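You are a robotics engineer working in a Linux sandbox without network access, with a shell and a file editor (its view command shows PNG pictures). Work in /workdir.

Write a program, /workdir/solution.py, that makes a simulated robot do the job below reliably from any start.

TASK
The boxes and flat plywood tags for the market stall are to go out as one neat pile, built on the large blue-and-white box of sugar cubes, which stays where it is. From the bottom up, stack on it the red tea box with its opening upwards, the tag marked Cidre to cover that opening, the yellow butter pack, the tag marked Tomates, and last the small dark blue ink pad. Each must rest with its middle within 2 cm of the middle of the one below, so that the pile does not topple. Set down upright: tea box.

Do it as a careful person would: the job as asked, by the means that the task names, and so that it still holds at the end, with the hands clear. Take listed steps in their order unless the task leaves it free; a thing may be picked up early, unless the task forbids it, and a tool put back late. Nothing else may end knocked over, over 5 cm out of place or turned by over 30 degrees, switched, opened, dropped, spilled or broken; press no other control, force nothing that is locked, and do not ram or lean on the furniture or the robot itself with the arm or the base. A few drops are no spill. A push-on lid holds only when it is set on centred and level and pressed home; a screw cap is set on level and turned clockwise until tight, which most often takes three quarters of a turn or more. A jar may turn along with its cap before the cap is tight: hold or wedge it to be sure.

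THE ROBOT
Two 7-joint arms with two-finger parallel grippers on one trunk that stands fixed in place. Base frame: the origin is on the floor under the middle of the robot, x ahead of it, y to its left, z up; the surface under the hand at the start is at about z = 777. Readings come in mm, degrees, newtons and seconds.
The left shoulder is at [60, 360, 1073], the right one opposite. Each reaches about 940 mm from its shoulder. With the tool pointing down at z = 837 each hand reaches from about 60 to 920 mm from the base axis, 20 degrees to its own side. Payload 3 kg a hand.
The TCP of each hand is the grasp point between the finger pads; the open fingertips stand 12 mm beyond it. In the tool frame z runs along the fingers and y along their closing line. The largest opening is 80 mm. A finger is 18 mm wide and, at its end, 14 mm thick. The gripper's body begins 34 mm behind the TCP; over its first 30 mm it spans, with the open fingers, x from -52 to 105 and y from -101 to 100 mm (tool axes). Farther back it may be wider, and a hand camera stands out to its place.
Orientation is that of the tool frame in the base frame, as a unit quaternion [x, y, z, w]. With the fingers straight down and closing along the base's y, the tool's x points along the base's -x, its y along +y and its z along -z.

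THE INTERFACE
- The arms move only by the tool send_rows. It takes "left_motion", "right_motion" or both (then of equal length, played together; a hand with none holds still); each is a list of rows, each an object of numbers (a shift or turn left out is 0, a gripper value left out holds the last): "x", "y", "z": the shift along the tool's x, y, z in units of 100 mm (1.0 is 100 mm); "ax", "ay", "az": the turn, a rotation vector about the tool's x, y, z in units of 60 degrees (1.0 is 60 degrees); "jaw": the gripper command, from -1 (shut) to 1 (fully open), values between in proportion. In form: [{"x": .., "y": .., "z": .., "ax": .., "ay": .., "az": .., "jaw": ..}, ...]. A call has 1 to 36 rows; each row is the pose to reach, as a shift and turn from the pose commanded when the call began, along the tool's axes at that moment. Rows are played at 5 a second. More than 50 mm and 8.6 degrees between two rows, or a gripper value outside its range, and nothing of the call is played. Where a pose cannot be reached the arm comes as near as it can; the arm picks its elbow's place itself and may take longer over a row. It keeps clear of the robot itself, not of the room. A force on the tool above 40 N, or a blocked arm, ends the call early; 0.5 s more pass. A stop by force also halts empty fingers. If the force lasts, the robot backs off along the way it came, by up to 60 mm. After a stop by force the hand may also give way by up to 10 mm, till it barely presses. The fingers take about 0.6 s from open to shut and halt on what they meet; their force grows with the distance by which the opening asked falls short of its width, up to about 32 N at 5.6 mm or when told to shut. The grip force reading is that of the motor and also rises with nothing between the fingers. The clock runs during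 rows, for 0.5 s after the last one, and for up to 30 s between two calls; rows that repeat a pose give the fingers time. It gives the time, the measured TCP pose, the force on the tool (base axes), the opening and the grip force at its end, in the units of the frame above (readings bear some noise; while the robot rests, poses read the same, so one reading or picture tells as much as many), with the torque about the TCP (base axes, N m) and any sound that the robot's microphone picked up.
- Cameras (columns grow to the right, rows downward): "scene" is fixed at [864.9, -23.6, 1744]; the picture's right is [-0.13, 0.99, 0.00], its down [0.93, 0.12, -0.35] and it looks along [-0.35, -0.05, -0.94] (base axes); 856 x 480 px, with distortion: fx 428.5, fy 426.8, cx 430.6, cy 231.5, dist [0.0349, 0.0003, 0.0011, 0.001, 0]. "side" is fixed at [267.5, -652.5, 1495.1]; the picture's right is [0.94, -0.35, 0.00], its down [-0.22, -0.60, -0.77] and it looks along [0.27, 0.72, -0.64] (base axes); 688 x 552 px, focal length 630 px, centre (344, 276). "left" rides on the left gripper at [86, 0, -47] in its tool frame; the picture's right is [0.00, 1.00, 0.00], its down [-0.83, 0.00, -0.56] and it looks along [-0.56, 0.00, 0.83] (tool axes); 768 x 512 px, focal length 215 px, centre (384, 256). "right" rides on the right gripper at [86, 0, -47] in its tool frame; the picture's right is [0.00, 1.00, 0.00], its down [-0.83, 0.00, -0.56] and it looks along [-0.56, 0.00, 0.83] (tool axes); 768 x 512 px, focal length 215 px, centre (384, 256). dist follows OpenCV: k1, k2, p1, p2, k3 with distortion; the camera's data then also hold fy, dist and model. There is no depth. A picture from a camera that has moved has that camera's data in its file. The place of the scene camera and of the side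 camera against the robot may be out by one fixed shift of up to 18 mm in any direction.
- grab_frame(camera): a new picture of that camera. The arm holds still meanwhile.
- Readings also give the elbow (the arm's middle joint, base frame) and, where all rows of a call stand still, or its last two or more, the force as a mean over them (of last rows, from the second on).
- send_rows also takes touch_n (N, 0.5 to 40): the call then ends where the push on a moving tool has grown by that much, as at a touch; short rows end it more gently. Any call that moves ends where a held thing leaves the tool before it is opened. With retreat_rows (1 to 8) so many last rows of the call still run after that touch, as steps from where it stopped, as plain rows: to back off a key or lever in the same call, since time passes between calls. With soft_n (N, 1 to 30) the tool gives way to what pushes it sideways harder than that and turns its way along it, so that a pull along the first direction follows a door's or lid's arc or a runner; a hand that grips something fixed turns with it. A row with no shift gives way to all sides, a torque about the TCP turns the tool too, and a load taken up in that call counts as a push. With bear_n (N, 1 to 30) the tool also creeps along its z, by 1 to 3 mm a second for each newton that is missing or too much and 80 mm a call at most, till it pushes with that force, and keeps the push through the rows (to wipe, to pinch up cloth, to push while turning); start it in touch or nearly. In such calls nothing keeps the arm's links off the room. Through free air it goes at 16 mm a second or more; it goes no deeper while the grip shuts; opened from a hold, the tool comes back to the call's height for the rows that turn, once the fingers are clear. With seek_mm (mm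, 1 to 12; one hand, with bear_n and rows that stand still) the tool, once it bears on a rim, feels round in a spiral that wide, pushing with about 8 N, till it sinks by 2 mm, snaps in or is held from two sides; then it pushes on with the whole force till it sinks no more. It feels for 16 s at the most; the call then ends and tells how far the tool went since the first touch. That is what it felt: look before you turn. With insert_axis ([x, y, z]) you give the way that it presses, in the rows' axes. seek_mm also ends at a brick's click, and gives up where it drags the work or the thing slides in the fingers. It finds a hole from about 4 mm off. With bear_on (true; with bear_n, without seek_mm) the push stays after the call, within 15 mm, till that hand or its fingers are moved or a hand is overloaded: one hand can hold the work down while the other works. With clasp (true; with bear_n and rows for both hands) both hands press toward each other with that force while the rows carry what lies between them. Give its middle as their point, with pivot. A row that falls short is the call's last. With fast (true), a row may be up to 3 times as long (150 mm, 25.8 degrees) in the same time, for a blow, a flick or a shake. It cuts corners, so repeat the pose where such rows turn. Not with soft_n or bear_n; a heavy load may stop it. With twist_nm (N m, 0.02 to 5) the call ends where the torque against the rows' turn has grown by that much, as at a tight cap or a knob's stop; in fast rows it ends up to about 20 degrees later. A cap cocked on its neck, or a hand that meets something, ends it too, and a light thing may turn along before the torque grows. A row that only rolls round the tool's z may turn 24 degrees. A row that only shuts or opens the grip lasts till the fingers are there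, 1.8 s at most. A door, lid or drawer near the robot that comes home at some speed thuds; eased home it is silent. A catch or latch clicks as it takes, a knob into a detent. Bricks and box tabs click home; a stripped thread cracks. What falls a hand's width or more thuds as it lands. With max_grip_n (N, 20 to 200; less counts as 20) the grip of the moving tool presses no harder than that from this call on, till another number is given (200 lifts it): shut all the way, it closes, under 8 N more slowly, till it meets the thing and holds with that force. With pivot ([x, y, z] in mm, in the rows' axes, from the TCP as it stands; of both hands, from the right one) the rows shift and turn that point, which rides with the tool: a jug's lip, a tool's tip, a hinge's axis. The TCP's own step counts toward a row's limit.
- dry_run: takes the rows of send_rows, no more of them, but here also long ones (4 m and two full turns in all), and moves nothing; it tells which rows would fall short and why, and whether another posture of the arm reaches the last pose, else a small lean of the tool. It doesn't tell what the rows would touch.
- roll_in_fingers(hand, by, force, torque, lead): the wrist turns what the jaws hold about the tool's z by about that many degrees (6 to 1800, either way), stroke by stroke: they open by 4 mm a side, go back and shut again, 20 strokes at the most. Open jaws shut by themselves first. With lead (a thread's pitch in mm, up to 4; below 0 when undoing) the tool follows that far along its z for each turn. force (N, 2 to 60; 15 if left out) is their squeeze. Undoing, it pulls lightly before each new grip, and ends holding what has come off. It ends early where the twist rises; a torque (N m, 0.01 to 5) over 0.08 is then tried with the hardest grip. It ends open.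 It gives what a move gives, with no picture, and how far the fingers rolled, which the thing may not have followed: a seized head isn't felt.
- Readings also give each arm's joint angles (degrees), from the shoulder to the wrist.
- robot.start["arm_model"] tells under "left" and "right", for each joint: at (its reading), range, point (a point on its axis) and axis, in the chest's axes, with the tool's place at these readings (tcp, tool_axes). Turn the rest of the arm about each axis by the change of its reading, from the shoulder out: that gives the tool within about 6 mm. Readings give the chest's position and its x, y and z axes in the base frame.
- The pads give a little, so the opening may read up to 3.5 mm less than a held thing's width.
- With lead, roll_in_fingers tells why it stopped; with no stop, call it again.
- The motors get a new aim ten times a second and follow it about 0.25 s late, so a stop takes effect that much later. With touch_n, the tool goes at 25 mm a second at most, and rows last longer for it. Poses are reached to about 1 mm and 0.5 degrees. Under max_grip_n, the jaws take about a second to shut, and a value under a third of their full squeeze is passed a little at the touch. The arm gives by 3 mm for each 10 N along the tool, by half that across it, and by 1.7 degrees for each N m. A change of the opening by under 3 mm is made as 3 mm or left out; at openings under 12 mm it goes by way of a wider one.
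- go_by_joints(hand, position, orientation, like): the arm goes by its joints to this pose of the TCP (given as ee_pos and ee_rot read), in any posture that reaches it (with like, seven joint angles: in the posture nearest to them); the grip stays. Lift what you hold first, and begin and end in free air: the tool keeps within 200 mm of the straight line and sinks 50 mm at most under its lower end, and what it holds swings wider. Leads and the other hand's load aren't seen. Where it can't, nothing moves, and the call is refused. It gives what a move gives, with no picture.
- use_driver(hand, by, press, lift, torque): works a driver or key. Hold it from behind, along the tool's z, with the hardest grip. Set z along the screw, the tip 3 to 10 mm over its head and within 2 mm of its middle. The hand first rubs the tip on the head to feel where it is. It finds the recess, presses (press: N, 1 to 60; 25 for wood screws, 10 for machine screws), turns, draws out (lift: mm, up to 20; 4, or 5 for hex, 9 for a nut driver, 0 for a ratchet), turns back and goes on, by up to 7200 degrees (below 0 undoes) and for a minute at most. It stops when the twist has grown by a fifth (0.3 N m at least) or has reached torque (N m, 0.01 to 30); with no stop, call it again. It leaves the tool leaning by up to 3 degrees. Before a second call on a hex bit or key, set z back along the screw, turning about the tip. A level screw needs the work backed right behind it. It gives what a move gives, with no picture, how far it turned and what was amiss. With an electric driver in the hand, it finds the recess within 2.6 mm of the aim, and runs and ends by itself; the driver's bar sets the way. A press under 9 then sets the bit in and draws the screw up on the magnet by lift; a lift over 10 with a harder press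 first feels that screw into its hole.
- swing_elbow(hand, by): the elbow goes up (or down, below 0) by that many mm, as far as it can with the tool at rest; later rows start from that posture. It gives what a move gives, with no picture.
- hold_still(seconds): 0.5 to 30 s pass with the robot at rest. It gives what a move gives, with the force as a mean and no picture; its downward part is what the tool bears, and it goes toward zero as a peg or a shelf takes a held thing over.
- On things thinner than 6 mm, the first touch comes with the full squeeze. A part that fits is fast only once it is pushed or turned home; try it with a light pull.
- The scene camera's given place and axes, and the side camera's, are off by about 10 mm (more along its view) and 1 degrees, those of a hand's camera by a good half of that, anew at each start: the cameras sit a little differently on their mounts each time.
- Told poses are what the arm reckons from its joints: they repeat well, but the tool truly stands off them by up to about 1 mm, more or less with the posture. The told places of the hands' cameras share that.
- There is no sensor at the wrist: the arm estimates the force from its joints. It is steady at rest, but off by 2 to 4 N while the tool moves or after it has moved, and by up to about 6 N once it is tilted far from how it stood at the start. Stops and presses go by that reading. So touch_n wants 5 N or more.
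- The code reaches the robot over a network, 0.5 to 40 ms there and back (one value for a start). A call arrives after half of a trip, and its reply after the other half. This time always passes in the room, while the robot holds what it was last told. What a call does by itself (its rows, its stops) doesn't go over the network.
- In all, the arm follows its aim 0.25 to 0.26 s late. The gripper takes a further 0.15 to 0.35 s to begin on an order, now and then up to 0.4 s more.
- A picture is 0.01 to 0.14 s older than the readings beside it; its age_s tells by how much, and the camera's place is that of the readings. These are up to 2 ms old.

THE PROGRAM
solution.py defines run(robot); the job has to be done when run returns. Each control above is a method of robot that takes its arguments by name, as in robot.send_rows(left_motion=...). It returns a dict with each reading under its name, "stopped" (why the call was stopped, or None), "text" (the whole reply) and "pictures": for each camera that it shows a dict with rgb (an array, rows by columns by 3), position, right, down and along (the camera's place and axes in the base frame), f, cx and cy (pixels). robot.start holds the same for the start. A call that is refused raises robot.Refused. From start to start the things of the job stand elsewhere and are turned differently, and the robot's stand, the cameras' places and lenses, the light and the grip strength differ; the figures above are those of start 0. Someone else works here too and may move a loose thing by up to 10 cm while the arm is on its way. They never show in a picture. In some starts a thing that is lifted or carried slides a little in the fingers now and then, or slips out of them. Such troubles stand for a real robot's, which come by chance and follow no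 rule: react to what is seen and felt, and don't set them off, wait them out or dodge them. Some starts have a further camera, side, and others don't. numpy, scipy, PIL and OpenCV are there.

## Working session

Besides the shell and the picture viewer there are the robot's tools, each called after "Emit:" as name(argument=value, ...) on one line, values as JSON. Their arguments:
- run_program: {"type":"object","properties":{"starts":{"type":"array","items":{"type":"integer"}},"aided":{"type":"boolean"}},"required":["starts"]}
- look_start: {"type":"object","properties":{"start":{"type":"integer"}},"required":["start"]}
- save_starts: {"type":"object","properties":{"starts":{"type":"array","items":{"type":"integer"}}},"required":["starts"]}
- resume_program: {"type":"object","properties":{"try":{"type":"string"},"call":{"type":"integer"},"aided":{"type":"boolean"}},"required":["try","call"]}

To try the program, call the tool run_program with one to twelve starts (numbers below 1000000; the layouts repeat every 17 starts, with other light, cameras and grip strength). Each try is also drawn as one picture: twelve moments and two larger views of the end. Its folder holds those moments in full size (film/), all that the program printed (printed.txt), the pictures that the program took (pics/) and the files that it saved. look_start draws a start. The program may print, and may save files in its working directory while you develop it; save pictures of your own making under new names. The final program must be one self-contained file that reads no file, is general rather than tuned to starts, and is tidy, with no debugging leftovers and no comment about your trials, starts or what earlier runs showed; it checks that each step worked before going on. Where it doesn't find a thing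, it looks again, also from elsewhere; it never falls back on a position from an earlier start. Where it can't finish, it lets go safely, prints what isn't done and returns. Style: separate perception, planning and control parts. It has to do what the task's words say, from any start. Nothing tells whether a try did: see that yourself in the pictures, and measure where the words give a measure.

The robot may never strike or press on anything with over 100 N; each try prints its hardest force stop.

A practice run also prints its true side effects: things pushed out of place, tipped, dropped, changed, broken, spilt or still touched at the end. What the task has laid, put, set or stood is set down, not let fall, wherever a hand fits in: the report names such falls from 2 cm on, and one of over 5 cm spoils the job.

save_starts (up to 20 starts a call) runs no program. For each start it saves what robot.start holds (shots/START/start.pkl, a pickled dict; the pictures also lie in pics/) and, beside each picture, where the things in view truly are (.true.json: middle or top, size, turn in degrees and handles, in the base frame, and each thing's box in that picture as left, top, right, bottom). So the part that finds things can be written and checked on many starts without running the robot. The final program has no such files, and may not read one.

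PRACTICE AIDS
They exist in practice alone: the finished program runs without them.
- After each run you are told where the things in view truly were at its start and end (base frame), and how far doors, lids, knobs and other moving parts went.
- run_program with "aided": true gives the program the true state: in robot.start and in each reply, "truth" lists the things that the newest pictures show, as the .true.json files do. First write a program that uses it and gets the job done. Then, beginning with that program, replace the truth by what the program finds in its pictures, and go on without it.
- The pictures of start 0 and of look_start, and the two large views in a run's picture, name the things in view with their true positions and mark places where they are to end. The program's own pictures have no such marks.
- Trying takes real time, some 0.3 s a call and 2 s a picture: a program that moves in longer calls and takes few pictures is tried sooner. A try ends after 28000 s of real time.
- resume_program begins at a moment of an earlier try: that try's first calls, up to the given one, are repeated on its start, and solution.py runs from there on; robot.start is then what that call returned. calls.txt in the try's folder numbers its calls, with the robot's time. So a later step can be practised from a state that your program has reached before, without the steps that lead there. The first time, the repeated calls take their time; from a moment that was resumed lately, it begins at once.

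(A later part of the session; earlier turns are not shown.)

```bash
cd /workdir && cat src/00_head.py src/10_see.py
```

```text
"""Stack the tea box, two tags, the butter pack and the ink pad on the sugar box.

Lengths are in mm and angles in degrees. Poses are 4 x 4 matrices, in the base
frame unless their name says otherwise.
"""

import contextlib
import functools
import itertools
from dataclasses import dataclass, replace

import cv2
import numpy as np
from scipy import ndimage
from scipy.optimize import least_squares
from scipy.spatial import cKDTree
from scipy.spatial.transform import Rotation

SUGAR, TEA, BUTTER, INK = "sugar box", "tea box", "butter pack", "ink pad"
CIDRE, TOMATES = "tag Cidre", "tag Tomates"
TAGS = (CIDRE, TOMATES)
PILE = (SUGAR, TEA, CIDRE, BUTTER, TOMATES, INK)
BELOW = dict(zip(PILE[1:], PILE))
SIDES = ("left", "right")

# Rough length, width and height; the pictures and the fingers refine them.
ROUGH_SIZE = {
    SUGAR: (170, 112, 54),
    TEA: (140, 66, 78),
    CIDRE: (100, 70, 3),
    BUTTER: (100, 62, 40),
    TOMATES: (100, 70, 3),
    INK: (90, 60, 14),
}
ROUGH_COUNTER_Z = 777.0


class Setback(Exception):
    """A step did not work; it may after another look."""


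# ---------------------------------------------------------------------------
# Geometry
# ---------------------------------------------------------------------------


def make_pose(position=(0, 0, 0), rotation=None):
    pose = np.eye(4)
    pose[:3, 3] = position
    if rotation is not None:
        pose[:3, :3] = rotation.as_matrix()
    return pose


def level_pose(position, yaw):
    return make_pose(position, Rotation.from_euler("z", yaw, degrees=True))


def tool_pose(position, yaw, lean=0.0):
    """Fingers down, leaning ahead by lean; the camera looks toward yaw."""
    return make_pose(position, Rotation.from_euler("ZY", [yaw, 180 - lean], degrees=True))


def tool_angles(pose):
    """The yaw and lean of a tool pose."""
    yaw = np.arctan2(-pose[0, 1], pose[1, 1])
    ahead = pose[0, 2] * np.cos(yaw) + pose[1, 2] * np.sin(yaw)
    return np.degrees(yaw), np.degrees(np.arctan2(ahead, -pose[2, 2]))


def shifted(pose, shift):
    moved = pose.copy()
    moved[..., :len(shift), 3] += shift
    return moved


def raised(pose, height):
    return shifted(pose, (0, 0, height))


def transform(pose, points):
    return points @ pose[:3, :3].T + pose[:3, 3]


def localise(pose, points):
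    return (points - pose[:3, 3]) @ pose[:3, :3]


def pose_gap(first, second):
    """The distance and the angle between two poses."""
    turn = Rotation.from_matrix(first[:3, :3].T @ second[:3, :3])
    return np.linalg.norm(first[:3, 3] - second[:3, 3]), np.degrees(turn.magnitude())


def blend(first, second, share):
    """The pose that share of the way from the first to the second."""
    change = np.linalg.inv(first) @ second
    return first @ make_pose(share * change[:3, 3], Rotation.from_matrix(change[:3, :3]) ** share)


def wrap(angle, period=360.0):
    return (angle + period / 2) % period - period / 2


def unit(vectors):
    return vectors / np.maximum(np.linalg.norm(vectors, axis=-1, keepdims=True), 1e-9)


def grid_points(*axes):
    return np.stack(np.meshgrid(*axes, indexing="ij"), axis=-1).reshape(-1, len(axes))


def box_distance(points, low, high):
    """Signed distance of points from the axis-aligned box between two corners."""
    outside = np.maximum(np.asarray(low) - points, points - np.asarray(high))
    return np.linalg.norm(np.maximum(outside, 0), axis=-1) + np.minimum(outside.max(axis=-1), 0)


@dataclass(frozen=True)
class Box:
    """A cuboid; as it lies, its own x runs along it, y across and z upward."""

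    pose: np.ndarray
    size: np.ndarray

    @property
    def centre(self):
        return self.pose[:3, 3]

    @property
    def yaw(self):
        return np.degrees(np.arctan2(self.pose[1, 0], self.pose[0, 0]))

    @property
    def tilt(self):
        return np.degrees(np.arccos(min(self.pose[2, 2], 1.0)))

    @property
    def corners(self):
        return transform(self.pose, grid_points(*[(-0.5, 0.5)] * 3) * self.size)

    @property
    def top(self):
        return self.corners[:, 2].max()

    @property
    def bottom(self):
        return self.corners[:, 2].min()

    def at(self, pose):
        return replace(self, pose=pose)

    def grown(self, growth):
        return replace(self, size=self.size + growth)

    def levelled(self):
        """The level box that holds this one."""
        pose = level_pose(self.centre, self.yaw)
        return replace(self, pose=pose, size=np.ptp(localise(pose, self.corners), axis=0).round(3))

    def distance(self, points):
        return box_distance(localise(self.pose, points), -self.size / 2, self.size / 2)

    def offset_from(self, other):
        return np.linalg.norm(self.centre[:2] - other.centre[:2])

    def parting(self, other):
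        """The gap to another box, and the normal (toward this one) and offset of a plane between them."""
        axes = np.vstack([sign * box.pose[:3, :3].T for box in (self, other) for sign in (1, -1)])
        own, others = (self.corners @ axes.T).min(axis=0), (other.corners @ axes.T).max(axis=0)
        best = np.argmax(own - others)
        return own[best] - others[best], axes[best], others[best]

    def rests_on(self, other):
        gap, normal, _ = self.parting(other)
        return gap < 8 and normal[2] > 0.7 and self.centre[2] > other.centre[2] + 1

    def may_hide(self, other, eye):
        _, normal, offset = self.parting(other)
        return eye @ normal > offset

    def surface(self, spacing=6.0):
        """Points all over the six faces."""
        counts = np.ceil(self.size / spacing).astype(int) + 1
        points = grid_points(*[np.linspace(-0.5, 0.5, count) for count in counts])
        return transform(self.pose, points[np.abs(points).max(axis=1) > 0.499] * self.size)

    def points(self):
        return self.surface()


@dataclass(frozen=True)
class Scene:
    """The things of the job by name, points on all else, and the counter's outline and height."""

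    things: dict
    clutter: np.ndarray
    outline: np.ndarray
    floor: float

    @property
    def missing(self):
        return [name for name in PILE if name not in self.things]

    def obstacles(self, but=None):
        return np.vstack([self.clutter, *(box.points for name, box in self.things.items() if name != but)])

    def with_thing(self, name, box):
        return replace(self, things={**self.things, name: box})

    def without(self, *names):
        return replace(self, things={name: box for name, box in self.things.items() if name not in names})

    def extended(self, places):
        """The scene with these places taken into the counter's outline."""
        return replace(self, outline=cv2.convexHull(np.float32([*self.outline, *places]))[:, 0])

    def is_burdened(self, name):
        return any(other.rests_on(self.things[name]) for other in self.without(name).things.values())

    def depth(self, position):
        """How far a position lies inside the counter's outline."""
        return cv2.pointPolygonTest(np.float32(self.outline), tuple(map(float, position[:2])), True)


def unexplored(middle):
    """A bare, wide counter of about the right height."""
    square = middle[:2] + 550 * np.array([(1, 1), (-1, 1), (-1, -1), (1, -1)])
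    return Scene({}, np.empty((0, 3)), square, ROUGH_COUNTER_Z)


# ---------------------------------------------------------------------------
# Perception
# ---------------------------------------------------------------------------


@dataclass(eq=False)
class Camera:
    """What has been learnt about one hand camera: its shift on the mount and its colour cast."""

    mount: np.ndarray
    white: np.ndarray


class View:
    """One picture of a hand camera."""

    def __init__(self, picture, camera, tool, opening):
        self.camera, self.tool, self.opening = camera, tool, opening
        self.rgb = np.ascontiguousarray(picture["rgb"], np.uint8)
        self.told = make_pose(picture["position"], Rotation.from_matrix(
            np.column_stack([picture[axis] for axis in ("right", "down", "along")])))
        self.lens = np.array([[picture["f"], 0, picture["cx"] - 0.5],
                              [0, picture.get("fy", picture["f"]), picture["cy"] - 0.5], [0, 0, 1]])

    @property
    def pose(self):
        return self.told @ self.camera.mount

    def project(self, points):
        local = localise(self.pose, points) @ self.lens.T
        return local[..., :2] / np.maximum(local[..., 2:], 1.0)

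    def shows(self, point):
        """Whether a point lies in the picture or just outside it."""
        size = np.array(self.rgb.shape[1::-1])
        return localise(self.pose, point)[2] > 10 and (np.abs(self.project(point) - size / 2) < 0.55 * size).all()

    def mask_without(self, boxes):
        """A picture that is 1 where neither the gripper's body nor one of the boxes shows."""
        mask = np.zeros(self.rgb.shape[:2], np.uint8)
        mask[1:int(0.86 * len(mask)), 1:-1] = 1
        for box in boxes:
            points = box.surface(20)
            points = points[localise(self.pose, points)[:, 2] > 5]
            if len(points):
                cv2.fillConvexPoly(mask, cv2.convexHull(np.int32(self.project(points).round())), 0)
        return mask

    def fingers(self):
        """Boxes round the tips and the roots of this hand's fingers."""
        parts = ((np.array([22, 18, 23]), 3), (np.array([24, 23, 10]), -13), (np.array([26, 30, 28]), -32))
        return [Box(self.tool @ make_pose((0, side * (self.opening + size[1] - 3) / 2, height)), size)
                for side in (1, -1) for size, height in parts]

    def unmasked(self):
        return self.mask_without(self.fingers)

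    def colours(self):
        """Red over green, blue over green and brightness, as logarithms and against the counter's grey."""
        smooth = cv2.GaussianBlur(np.float32(self.rgb), (0, 0), 0.8)
        red, green, blue = cv2.split(np.log((smooth + 4) / np.float32(self.camera.white + 4)))
        return red - green, blue - green, np.maximum.reduce([red, green, blue])

    def from_above(self, image, grid, height):
        """The image as it looks from above if all that it shows lies at this height."""
        plane = np.array([[grid.step, 0, 0], [0, grid.step, 0], [*grid.origin, height] - self.pose[:3, 3]])
        mapping = self.lens @ (plane @ self.pose[:3, :3]).T
        warped = cv2.warpPerspective(image, mapping, (grid.count,) * 2, flags=cv2.INTER_LINEAR | cv2.WARP_INVERSE_MAP)
        cells = np.arange(grid.count)
        warped[mapping[2, 0] * cells + mapping[2, 1] * cells[:, None] + mapping[2, 2] < 1] = 0
        return warped


@dataclass(frozen=True)
class Grid:
    """A square map of the counter; its columns run along x and its rows along y."""

    middle: np.ndarray
    radius: float
    step: float

    @property
    def origin(self):
        return self.middle[:2] - self.radius

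    @property
    def count(self):
        return int(2 * self.radius / self.step) + 1

    def place(self, cells):
        return self.origin + self.step * np.asarray(cells)

    def cells(self, places):
        return np.int32(np.clip((places[..., :2] - self.origin) / self.step + 0.5, 0, self.count - 1))


def landmarks(view, grid, height):
    """Places on the counter, rays (camera frame) and descriptors of a view's distinct spots."""
    grey = cv2.createCLAHE(3.0, (6, 4)).apply(cv2.cvtColor(view.rgb, cv2.COLOR_RGB2GRAY))
    mask = cv2.erode(view.from_above(view.unmasked, grid, height), np.ones((9, 9), np.uint8))
    image = view.from_above(grey, grid, height)
    sift = cv2.SIFT_create(1500, contrastThreshold=0.02)
    upright = {spot.pt: cv2.KeyPoint(*spot.pt, spot.size, 0, 0, spot.octave) for spot in sift.detect(image, mask)}
    spots, descriptors = sift.compute(image, list(upright.values()))
    places = grid.place(np.reshape([spot.pt for spot in spots], (-1, 2)))
    rays = unit(localise(view.pose, np.column_stack([places, np.full(len(places), height)])))
    return places, rays, descriptors


def match_landmarks(views, grid, height):
    """For each spot found in two views: the indices of those views and its ray in each."""
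    found = [landmarks(view, grid, height) for view in views]
    indices, rays = [], []
    for (a, first), (b, second) in itertools.combinations(enumerate(found), 2):
        if min(len(first[0]), len(second[0])) < 2:
            continue
        nearby = np.uint8(np.linalg.norm(first[0][:, None] - second[0], axis=-1) < 90)
        for pair in cv2.BFMatcher().knnMatch(first[2], second[2], 2, nearby):
            if len(pair) == 2 and pair[0].distance < min(0.7 * pair[1].distance, 280):
                indices.append((a, b))
                rays.append((first[1][pair[0].queryIdx], second[1][pair[0].trainIdx]))
    return np.array(indices), np.array(rays)


def triangulate(poses, rays):
    """Where pairs of rays meet, by what angle (radians) they miss each other, and the sine between them."""
    origins, ways = poses[..., :3, 3], np.einsum("npij,npj->npi", poses[..., :3, :3], rays)
    across = np.cross(ways[:, 0], ways[:, 1])
    sine = np.maximum(np.linalg.norm(across, axis=1), 1e-6)
    base = origins[:, 1] - origins[:, 0]
    ranges = (np.cross(base[:, None], ways[:, ::-1]) * across[:, None]).sum(-1) / sine[:, None] ** 2
    miss = (base * across).sum(-1) / sine / np.maximum(np.linalg.norm(ranges, axis=1), 100)
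    return (origins + ranges[..., None] * ways).mean(axis=1), miss, sine


def calibrate(views, middle, height):
    """Set the cameras' mounts so that the views agree; gives the landmarks that several views confirm."""
    cameras = list(dict.fromkeys(view.camera for view in views))
    indices, rays = match_landmarks(views, Grid(middle, 520, 1.25), height)
    if len(indices) < 40:
        raise Setback("the pictures show too little to calibrate the cameras")

    def meet(values):
        for camera, (shift, turn) in zip(cameras, values.reshape(-1, 2, 3)):
            camera.mount = make_pose(6 * shift, Rotation.from_rotvec(0.6 * turn, degrees=True))
        return triangulate(np.array([view.pose for view in views])[indices], rays)

    def residuals(values, scale):
        miss = meet(values)[1] / scale
        return np.concatenate([np.sign(miss) * np.sqrt(np.log1p(miss ** 2)), values])

    values = np.zeros(6 * len(cameras))
    for scale in (0.02, 0.006, 0.002):
        values = least_squares(residuals, values, args=(scale,), max_nfev=25).x
    points, miss, sine = meet(values)
    sound = (np.abs(miss) < 0.003) & (sine > 0.25)
    points, indices = points[sound], indices[sound]
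    groups = cKDTree(points).query_ball_point(points, 2.5)
    confirmed = [points[group].mean(axis=0) for group in groups if len(np.unique(indices[group])) >= 4]
    return np.reshape(confirmed, (-1, 3))


def counter_height(landmarks):
    """The height of the lowest level that many landmarks share."""
    heights = landmarks[np.abs(landmarks[:, 2] - ROUGH_COUNTER_Z) < 25, 2]
    if len(heights) < 20:
        raise Setback("the pictures show too little of the counter")
    return np.percentile(heights[np.abs(heights - np.median(heights)) < 5], 5) - 0.5


def agreed_edges(views, grid, height):
    """For each cell, how well (0 to 1) the views agree on an edge there at this height."""
    ways, seen = 0, 0
    for view in views:
        grey = np.log(cv2.cvtColor(view.rgb, cv2.COLOR_RGB2GRAY) + np.float32(12))
        plan = view.from_above(cv2.GaussianBlur(grey, (0, 0), 0.7), grid, height)
        plan = cv2.GaussianBlur(plan, (0, 0), 0.8) - cv2.GaussianBlur(plan, (0, 0), 3)
        slope = cv2.Sobel(plan, -1, 1, 0) + 1j * cv2.Sobel(plan, -1, 0, 1)
        mask = cv2.erode(view.from_above(view.unmasked, grid, height), np.ones((9, 9), np.uint8))
        ways, seen = ways + mask * slope / np.hypot(np.abs(slope), 0.04), seen + mask
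    return np.abs(ways) / np.maximum(seen, 7)


def counter_outline(views, middle, height):
    """The convex outline of the joints, stains and rims that lie at the counter's height."""
    grid = Grid(middle, 560, 2.0)
    lower, level, higher = (agreed_edges(views, grid, height + rise) for rise in (-20, 0, 20))
    labels, _ = ndimage.label((level > 0.72) & (level > np.maximum(lower, higher) + 0.15), np.ones((3, 3)))
    cells = np.argwhere((labels > 0) & (np.bincount(labels.ravel())[labels] >= 30))
    if len(cells) < 300:
        raise Setback("the pictures show too little of the counter")
    return cv2.convexHull(np.float32(grid.place(cells[:, ::-1])))[:, 0]


def balance_white(views, grid, height):
    """Take the commonest colour within the grid, the counter's grey, as each camera's white."""
    for camera in {view.camera for view in views}:
        pixels = [view.from_above(view.rgb, grid, height)[view.from_above(view.unmasked, grid, height) > 0]
                  for view in views if view.camera is camera]
        camera.white = np.median(np.vstack(pixels), axis=0)
```

```bash
cd /workdir && cat src/20_plan.py
```

```text
# ---------------------------------------------------------------------------
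# Planning
# ---------------------------------------------------------------------------

FULL_OPENING = 80.0
TIP_BEYOND, FINGER_HALF_WIDTH, FINGER_THICKNESS = 12.5, 9.0, 14.0
WRIST_BEHIND, WRIST_ASIDE = 207.0, 88.0
WRIST_NEAREST, WRIST_FARTHEST = 212.0, 708.0
OUTWARD = {"left": 1.0, "right": -1.0}
BODY = slice(3, None)
HOVER = 65.0
LEAST_CLEARANCE = 2.5
PUSH_RUN_UP = 5.0
NEAT_OFFSET, GREATEST_OFFSET = 11.0, 19.0
ASKEW = 5.0
REMOVAL_COST, PUSH_COST, BLOCKED_COST = 1.3, 2.0, 20.0

# The tool's position (ahead, leftward, upward), yaw and lean for looking at a place.
LOOKOUTS = (((-30, 0, 290), 0, 0), ((0, 60, 230), -65, 0), ((50, 0, 200), 0, -22),
            ((0, -60, 230), 65, 0), ((0, 0, 190), 0, 14))


def hand_parts(opening):
    """Boxes (low and high corner, tool frame) that hold the half of a hand with y > 0."""
    gap = opening / 2
    return (
        ((-FINGER_HALF_WIDTH, gap, -8), (FINGER_HALF_WIDTH, gap + FINGER_THICKNESS, TIP_BEYOND)),
        ((-10, gap, -16), (10, gap + 20, -8)),
        ((-11, gap, -36), (11, gap + 26, -16)),
        ((-23, -101, -60), (23, 101, -34)),
        ((-33, -104, -140), (33, 104, -60)),
        ((-55, -90, -230), (55, 90, -100)),
        ((-53, -18, -100), (107, 18, -42)),
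    )


def clearance(pose, opening, points, parts=slice(None)):
    """How far a hand at this pose stays from the points, up to 15 mm."""
    local = localise(pose, points)
    local[:, 1] = np.abs(local[:, 1])
    room = 15.0
    for low, high in hand_parts(opening)[parts]:
        close = local[(local[:, 2] < high[2] + room) & (local[:, 1] < high[1] + room)]
        room = box_distance(close, low, high).min(initial=room)
    return room


def hand_surface(parts=slice(None), spacing=20):
    """Points all over the open hand, in its tool frame."""
    half = np.vstack([Box(make_pose(np.add(low, high) / 2), np.subtract(high, low)).surface(spacing)
                      for low, high in hand_parts(FULL_OPENING)[parts]])
    return np.vstack([half, half * (1, -1, 1)])


def tip_depth(lean):
    """How far the lowest point of the fingers lies under the TCP."""
    lean = np.radians(lean)
    return TIP_BEYOND * np.cos(lean) + FINGER_HALF_WIDTH * abs(np.sin(lean))


@dataclass(frozen=True)
class Reach:
    """Where one arm can bring its tool, judged by the place of its wrist."""

    side: str
    shoulder: np.ndarray
    roll_range: tuple

    def _wrist_offsets(self, poses):
        """From the shoulder to the wrist, and the direction from there to the tool's axis."""
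        axis = poses[..., :3, 2]
        arm = poses[..., :3, 3] - WRIST_BEHIND * axis - self.shoulder
        aside = unit(arm - (arm * axis).sum(-1, keepdims=True) * axis)
        return arm - WRIST_ASIDE * aside, aside

    def wrist(self, poses):
        """The wrist's distance from the shoulder and the last joint's angle."""
        arm, aside = self._wrist_offsets(poses)
        roll = np.arctan2(-(aside * poses[..., :3, 1]).sum(-1), -(aside * poses[..., :3, 0]).sum(-1))
        middle = np.mean(self.roll_range)
        return np.linalg.norm(arm, axis=-1), middle + wrap(OUTWARD[self.side] * np.degrees(roll) - middle)

    def wrist_underside(self, pose):
        """Points of a level plate that the wrist's housings stay above."""
        plate = grid_points(np.arange(-120, 121, 40), np.arange(-120, 121, 40), (-60,))
        return self.shoulder + self._wrist_offsets(pose)[0] + plate[np.hypot(*plate.T[:2]) < 130]

    def cost(self, poses):
        """0 for an easy pose, more for a strained one, infinite out of reach."""
        span, roll = self.wrist(poses)
        from_other_shoulder = np.linalg.norm(self._wrist_offsets(poses)[0] + self.shoulder * (0, 2, 0), axis=-1)
        strain = (np.maximum(span - 660, 0) / 40 + np.maximum(290 - span, 0) / 50
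                  + np.maximum(310 - from_other_shoulder, 0) / 50)
        allowed = ((span > WRIST_NEAREST) & (span < WRIST_FARTHEST)
                   & (roll > self.roll_range[0] + 12) & (roll < self.roll_range[1] - 12))
        return np.where(allowed, strain ** 2 + (roll / 150) ** 4, np.inf)

    def work_cost(self, poses):
        """The cost of coming down on poses from above."""
        return np.maximum.reduce([self.cost(raised(poses, rise)) for rise in (0, HOVER, 110)])

    def bearing(self, position):
        return np.degrees(np.arctan2(*(position[:2] - self.shoulder[:2])[::-1]))

    def at_bearing(self, bearing, radius, height):
        return transform(level_pose((*self.shoulder[:2], 0), bearing), np.array([radius, 0, height]))

    def unwound_yaw(self, pose):
        """The tool's yaw, counted so that the last joint can turn between any two."""
        middle = self.bearing(pose[:3, 3]) + OUTWARD[self.side] * np.mean(self.roll_range)
        return middle + wrap(tool_angles(pose)[0] - middle)

    def within(self, pose, margin=0.0):
        """The pose, moved toward or away from the shoulder until it is in reach."""
        outward = unit(pose[:2, 3] - self.shoulder[:2])
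        for _ in range(6):
            span = self.wrist(pose)[0]
            wanted = np.clip(span, WRIST_NEAREST + margin, WRIST_FARTHEST - margin)
            pose = shifted(pose, outward * (wanted - span))
        return pose

    def sweep(self, start, goal):
        """Poses from start to goal that stay in reach and turn the way the wrist allows."""
        ends = np.array([[*pose[:3, 3], self.unwound_yaw(pose), tool_angles(pose)[1]] for pose in (start, goal)])
        count = int(max(pose_gap(start, goal)[0] / 25, np.ptp(ends[:, 3]) / 15)) + 2
        between = [tool_pose(row[:3], *row[3:]) for row in np.linspace(*ends, count)[1:-1]]
        return [start, *map(self.within, between), goal]


@dataclass(frozen=True)
class Move:
    """One hand, going from the tool pose start to end, carries or pushes a thing to the pose goal."""

    name: str
    side: str
    start: np.ndarray
    end: np.ndarray
    goal: np.ndarray
    opening: float
    cost: float
    pushing: bool = False

    def repeats(self, other):
        return self.side == other.side and max(*pose_gap(self.start, other.start), *pose_gap(self.end, other.end)) < 5

    def course(self, reach, now):
        """A few poses that outline the hand's whole way from where it is now."""
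        over_start, over_end = raised(self.start, HOVER), raised(self.end, HOVER)
        return [*reach.sweep(now, over_start)[::-4][::-1], self.start,
                *reach.sweep(over_start, over_end)[::-3][::-1], self.end]


def cheapest(moves, count=None):
    return sorted((move for move in moves if np.isfinite(move.cost)), key=lambda move: move.cost)[:count]


def is_thin(box):
    return box.size[2] < 6


def opening_for(box):
    return min(FULL_OPENING, box.size[1] + 14)


@functools.cache
def grips(length, width, height):
    """Tool poses in a thing's own frame that pinch it across, and their costs."""
    box = Box(np.eye(4), np.array([length, width, height]))
    if is_thin(box):
        leans, easy_lean, tip_heights = (0, 6, -6, 12, -12), 7.0, (0.5,)
    else:
        leans, easy_lean = (0, 8, -8, 16, -16, 24, -24, 32, -32), 20.0
        tip_heights = (3.5, 7.0) if height < 36 else (max(height - 36, 5), height - 28, height - 20)
    body = hand_surface(BODY, 300)
    poses, costs = [], []
    for yaw, share, lean, tip in itertools.product((0, 180), np.linspace(-0.32, 0.32, 9), leans, tip_heights):
        pose = tool_pose((share * length, 0, tip + tip_depth(lean) - height / 2), yaw, lean)
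        over_ground = transform(pose, body)[:, 2].min() + height / 2
        if over_ground > 8 and clearance(pose, FULL_OPENING, box.points, BODY) > 4:
            poses.append(pose)
            costs.append((share / 0.22) ** 2 + (lean / easy_lean) ** 2 + 0.3 * tip_heights.index(tip))
    return np.array(poses), np.array(costs)


def crowding_cost(pick, opening, obstacles):
    """The cost of a tool pose by how near the open hand comes to other things."""
    room = clearance(pick, opening, obstacles)
    return (max(10 - room, 0) / 4) ** 2 if room > LEAST_CLEARANCE else np.inf


def wrist_is_clear(reach, poses, obstacles):
    for plate in map(reach.wrist_underside, poses):
        high = obstacles[obstacles[:, 2] > plate[0, 2]]
        if (np.linalg.norm(high[:, None, :2] - plate[:, :2], axis=-1) < 20).any():
            return False
    return True


def plan_transfers(scene, name, goals, reaches, count=1, crowded=True):
    """The best ways to carry a thing to one of the (pose, cost) goals, the best first."""
    box = scene.things[name]
    if not goals or box.size[1] > FULL_OPENING - 3 or scene.is_burdened(name):
        return []
    held, grip_costs = grips(*box.size)
    picks = box.levelled().pose @ held
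    places = np.array([goal @ held for goal, _ in goals])
    costs = np.array([reach.work_cost(picks) + reach.work_cost(places)
                      + np.abs(reach.wrist(picks)[1] - reach.wrist(places)[1]) / 400 for reach in reaches])
    costs += grip_costs + np.array([[cost] for _, cost in goals])
    obstacles = scene.obstacles(name) if crowded else np.empty((0, 3))
    near = obstacles[np.linalg.norm(obstacles[:, :2] - box.centre[:2], axis=1) < 220]
    near = near[near[:, 2] > box.bottom + 2]
    opening, moves = opening_for(box), []
    for grip in np.argsort(costs.min(axis=(0, 1))):
        limit = moves[-1].cost if len(moves) == count else np.inf
        if costs[..., grip].min() >= limit:
            break
        for reach, by_goal in zip(reaches, costs[..., grip] + crowding_cost(picks[grip], opening, near)):
            index = by_goal.argmin()
            if by_goal[index] < limit:
                goal, place = goals[index][0], places[index, grip]
                room = clearance(place, opening, obstacles[obstacles[:, 2] > box.at(goal).bottom + 2])
                if room > LEAST_CLEARANCE and wrist_is_clear(reach, (picks[grip], place), obstacles):
                    moves.append(Move(name, reach.side, picks[grip], place, goal, opening, by_goal[index]))
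        moves = cheapest(moves, count)
    return moves


def pose_on(below, box, yaw):
    return level_pose((*below.centre[:2], below.top + box.size[2] / 2), yaw)


def stacking_goals(scene, name, reaches):
    """(pose, cost) for each way that a thing may lie on the pile."""
    box, below = scene.things[name], scene.things[BELOW[name]]
    if name == CIDRE:
        return [(pose_on(below, box, below.yaw + turn), 0.0) for turn in (0, 180)]
    goals = []
    for turn in range(0, 180, 15):
        cost = 0.0 if turn == 0 else 4.0 + abs(wrap(turn, 180)) / 30
        if name == TEA:
            cost += upper_layers_cost(scene, box.at(pose_on(below, box, below.yaw + turn)), reaches)
        goals += [(pose_on(below, box, below.yaw + turn + end), cost) for end in (0, 180)]
    return goals


def upper_layers_cost(scene, below, reaches):
    """How hard it is to line up the rest of the pile with a tea box that stands so."""
    total = 0.0
    for name in filter(scene.things.__contains__, PILE[2:]):
        box = scene.things[name]
        goals = [(pose_on(below, box, below.yaw + end), 0.0) for end in (0, 180)]
        moves = plan_transfers(scene, name, goals, reaches, crowded=False)
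        total += min([move.cost for move in moves] + [BLOCKED_COST])
        below = box.at(goals[0][0])
    return total


def footprint_room(box, obstacles):
    """How far the obstacles stay from a thing, as seen from above."""
    half = box.size[:2] / 2
    return box_distance(localise(box.pose, obstacles)[:, :2], -half, half).min(initial=99.0)


def is_safe_place(scene, position, margin):
    """Whether a position is that far from the counter's edges, and a hand's width from a wall behind it."""
    return scene.depth(position) >= margin and scene.depth(position[:2] + 110 * unit(position[:2])) > 0


def pushers(box, face, slant):
    """(tool pose, opening, cost) for each way to stand just behind one side face of a thing."""
    depth, breadth = box.size[:2] / 2 if face % 180 == 0 else box.size[1::-1] / 2
    frame = level_pose((*box.centre[:2], box.bottom), box.yaw + face)
    aside = -depth * np.tan(np.radians(slant))
    height = TIP_BEYOND + (0.8 if is_thin(box) else 5.0)
    for turn, opening, cost in ((0, 24, 0), (180, 24, 0), (0, 0, 0.5), (180, 0, 0.5), (90, 0, 1), (270, 0, 1)):
        sideways = turn % 180 != 0
        thickness = (FINGER_THICKNESS if box.size[2] < 25 else 26) if sideways else FINGER_HALF_WIDTH + 2
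        if abs(aside) + opening / 2 + 5 < breadth:
            position = transform(frame, np.array([-depth - thickness - PUSH_RUN_UP, aside, height]))
            yield tool_pose(position, box.yaw + face + turn), opening, cost + (slant / 25) ** 2


def pushes(scene, name, reaches):
    """Ways to push a thing along the counter without touching anything else."""
    box = scene.things[name]
    near = scene.obstacles(name)
    near = near[np.linalg.norm(near[:, :2] - box.centre[:2], axis=1) < 330]
    least_room = min(footprint_room(box, near) - 2, 3.0)
    least_depth = min(scene.depth(box.centre) - 2, 30.0)
    for face, slant in itertools.product((0, 90, 180, 270), (0, 15, -15)):
        run_up = (PUSH_RUN_UP + 2) * level_pose((0, 0, 0), box.yaw + face)[:2, 0]
        way = level_pose((0, 0, 0), box.yaw + face + slant)[:2, 0]
        hands = [hand for hand in pushers(box, face, slant) if clearance(*hand[:2], near) > 4]
        for length in range(20, 141, 20):
            moved = box.at(shifted(box.pose, length * way))
            hands = [hand for hand in hands if clearance(shifted(hand[0], run_up + length * way), hand[1], near) > 4]
            if not hands or footprint_room(moved, near) < least_room:
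                break
            for reach in reaches if is_safe_place(scene, moved.centre, least_depth) else ():
                moves = []
                for start, opening, cost in hands:
                    end = shifted(start, run_up + length * way)
                    cost += PUSH_COST + length / 80 + reach.work_cost(np.array([start, end])).max()
                    if wrist_is_clear(reach, (start, end), near):
                        moves.append(Move(name, reach.side, start, end, moved.pose, opening, cost, pushing=True))
                yield from cheapest(moves, 1)


def removals(scene, name, pile, reaches):
    """Ways to carry a thing to a place on the counter where it is easy to take later."""
    box = scene.things[name]
    if not plan_transfers(scene, name, [(box.pose, 0.0)], reaches):
        return
    now, later = scene.obstacles(name), outlook(scene, name, pile).obstacles(name)
    middle_grip = tool_pose((0, 0, TIP_BEYOND - box.size[2] / 2), 0)
    goals = []
    for shift in grid_points(*[np.arange(-400, 401, 25)] * 2):
        goal = box.at(level_pose((*box.centre[:2] + shift, scene.floor + box.size[2] / 2), box.yaw))
        if is_safe_place(scene, goal.centre, 45) and (room := footprint_room(goal, now)) > 10:
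            cost = goal.offset_from(box) / 300 + (max(40 - room, 0) / 25) ** 2
            goals.append((goal.pose, cost + crowding_cost(goal.pose @ middle_grip, FULL_OPENING, later)))
    goals.sort(key=lambda goal: goal[1])
    for first, last in itertools.pairwise((0, 1, 3, 6, 10, 16, 25, 40, 70, 140)):
        for reach in reaches:
            for move in plan_transfers(scene, name, goals[first:last], [reach]):
                yield replace(move, cost=REMOVAL_COST + move.cost / 2)


def outlook(scene, name, pile):
    """The scene when a thing's turn comes; pile holds the poses planned for it and the others."""
    for earlier in itertools.takewhile(lambda other: other != name, pile):
        scene = scene.with_thing(earlier, scene.things[earlier].at(pile[earlier]))
    return scene


def stacking_cost(scene, name, pile, reaches):
    goals = [(pile[name] @ level_pose((0, 0, 0), turn), 0.0) for turn in (0, 180)]
    moves = plan_transfers(outlook(scene, name, pile), name, goals, reaches)
    return min([move.cost for move in moves] + [BLOCKED_COST])


def plan_pile(scene, names, reaches):
    """The pose that each of these things is to have on the pile."""
    pile = {}
    for name in names:
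        goals = stacking_goals(scene, name, reaches)
        moves = plan_transfers(scene, name, goals, reaches, crowded=False)
        pile[name] = moves[0].goal if moves else goals[0][0]
        scene = scene.with_thing(name, scene.things[name].at(pile[name]))
    return pile


def plan_clearing(scene, pile, reaches):
    """Moves on the counter that are worth making to free the things still to stack."""
    names = list(pile)
    costs = {name: stacking_cost(scene, name, pile, reaches) for name in names}
    for hard in sorted((name for name in names if costs[name] > REMOVAL_COST + 1), key=costs.get, reverse=True):
        movers = [name for name in names if scene.things[name].offset_from(scene.things[hard]) < 130]
        moves = [move for name in movers
                 for move in (*removals(scene, name, pile, reaches), *pushes(scene, name, reaches))]
        best = {}
        for move in cheapest(moves):
            limit = best[move.side].cost if move.side in best else costs[hard]
            after, cost = scene.with_thing(move.name, scene.things[move.name].at(move.goal)), move.cost
            for name in sorted(names, key=lambda name: name != hard):
                if cost < limit:
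                    cost += max(stacking_cost(after, name, pile, reaches) - costs[name] * (name != hard), 0)
            if cost < limit:
                best[move.side] = replace(move, cost=cost)
        yield from cheapest(best.values())


def is_stacked(scene, name, tolerance):
    """Whether a thing lies level on the middle of the one that belongs under it."""
    if name not in scene.things or BELOW[name] not in scene.things:
        return False
    box, below = scene.things[name], scene.things[BELOW[name]]
    covers = name != CIDRE or abs(wrap(box.yaw - below.yaw, 180)) < tolerance
    return covers and box.tilt < ASKEW and abs(box.bottom - below.top) < 12 and box.offset_from(below) < tolerance


def unstacked(scene, tolerance=NEAT_OFFSET):
    """The things that are not yet in their places, from the bottom up."""
    def in_place(name):
        buried = name in scene.things and scene.is_burdened(name)
        return is_stacked(scene, name, GREATEST_OFFSET if buried else tolerance)

    return list(itertools.dropwhile(in_place, PILE[1:]))


def plan_next(scene, reaches):
    """Moves that bring the pile on, the best first."""
    names = list(itertools.takewhile(scene.things.__contains__, unstacked(scene)))
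    if not names or SUGAR not in scene.things:
        return
    pile = plan_pile(scene, names, reaches)
    for name in names:
        if scene.things[name].tilt > ASKEW:
            level = scene.with_thing(name, scene.things[name].levelled())
            yield from cheapest([*removals(level, name, pile, reaches), *pushes(level, name, reaches)], 12)
    if scene.things[names[0]].tilt <= ASKEW:
        yield from plan_clearing(scene, pile, reaches)
        yield from plan_transfers(scene, names[0], stacking_goals(scene, names[0], reaches), reaches, 16)


def headroom(load):
    """How far a carried thing is kept above others; a tall one may slide down in the fingers."""
    return 22 + min(load.size[2] / 2.5, 16)


def safe_heights(reach, poses, scene, load=None):
    """For each tool pose, the least height that keeps the hand and its load (tool frame) off everything."""
    grid, obstacles = Grid(reach.shoulder, 1200, 5.0), scene.obstacles()
    tops = np.full((grid.count,) * 2, scene.floor + (80.0 if load is None else 5.0))
    np.maximum.at(tops, tuple(grid.cells(obstacles).T), obstacles[:, 2])
    tops = ndimage.maximum_filter(tops, 11)
    hand, heights = hand_surface(), []
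    for pose in poses:
        points = np.vstack([transform(pose, hand), reach.wrist_underside(pose)]) - (0, 0, 20)
        if load is not None:
            points = np.vstack([points, transform(raised(pose, -headroom(load)), load.points)])
        heights.append(pose[2, 3] + (tops[tuple(grid.cells(points).T)] - points[:, 2]).max())
    return np.array(heights)


def plan_route(reach, start, goal, scene, load=None):
    """Waypoints up from start, over everything in the scene and down to goal."""
    sweep = np.array(reach.sweep(start, goal))
    heights = safe_heights(reach, sweep, scene, load)
    heights[[0, -1]] = np.maximum(heights[[0, -1]], (start[2, 3], goal[2, 3]))
    steps_apart = np.abs(np.subtract.outer(*[np.arange(len(sweep))] * 2))
    heights = (heights - 30 * np.maximum(steps_apart - 1, 0)).max(axis=1)
    heights = np.minimum(np.maximum.accumulate(heights), np.maximum.accumulate(heights[::-1])[::-1])
    return [*(reach.within(raised(pose, height - pose[2, 3])) for pose, height in zip(sweep, heights)), goal]


def plan_lookouts(reach, place, scene, farthest):
    """Tool poses, clear of the other arm's shoulder, from which the camera sees a place from several sides."""
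    radius = np.clip(np.linalg.norm(place[:2] - reach.shoulder[:2]), 450, farthest)
    for bearing in reach.bearing(place) + OUTWARD[reach.side] * np.arange(0, 45, 4):
        frame = level_pose(reach.at_bearing(bearing, radius, scene.floor), bearing)
        if np.linalg.norm(frame[:2, 3] - reach.shoulder[:2] * (1, -1)) > 430:
            break
    poses = [reach.within(frame @ tool_pose(position, yaw, lean), 20) for position, yaw, lean in LOOKOUTS]
    heights = safe_heights(reach, poses, scene) + 25
    return [reach.within(raised(pose, max(height - pose[2, 3], 0)), 10) for pose, height in zip(poses, heights)]


def plan_parking(reach, other, work):
    """A pose high up near an arm's own shoulder, clear of the other arm at its work places."""
    links = np.vstack([np.linspace(other.shoulder[:2], place[:2], 12) for place in work])
    for bearing in OUTWARD[reach.side] * np.arange(0, 76, 15):
        position = reach.at_bearing(bearing, 350, reach.shoulder[2] + 60)
        if np.linalg.norm(links - position[:2], axis=1).min() > 300:
            break
    return tool_pose(position, bearing)
```

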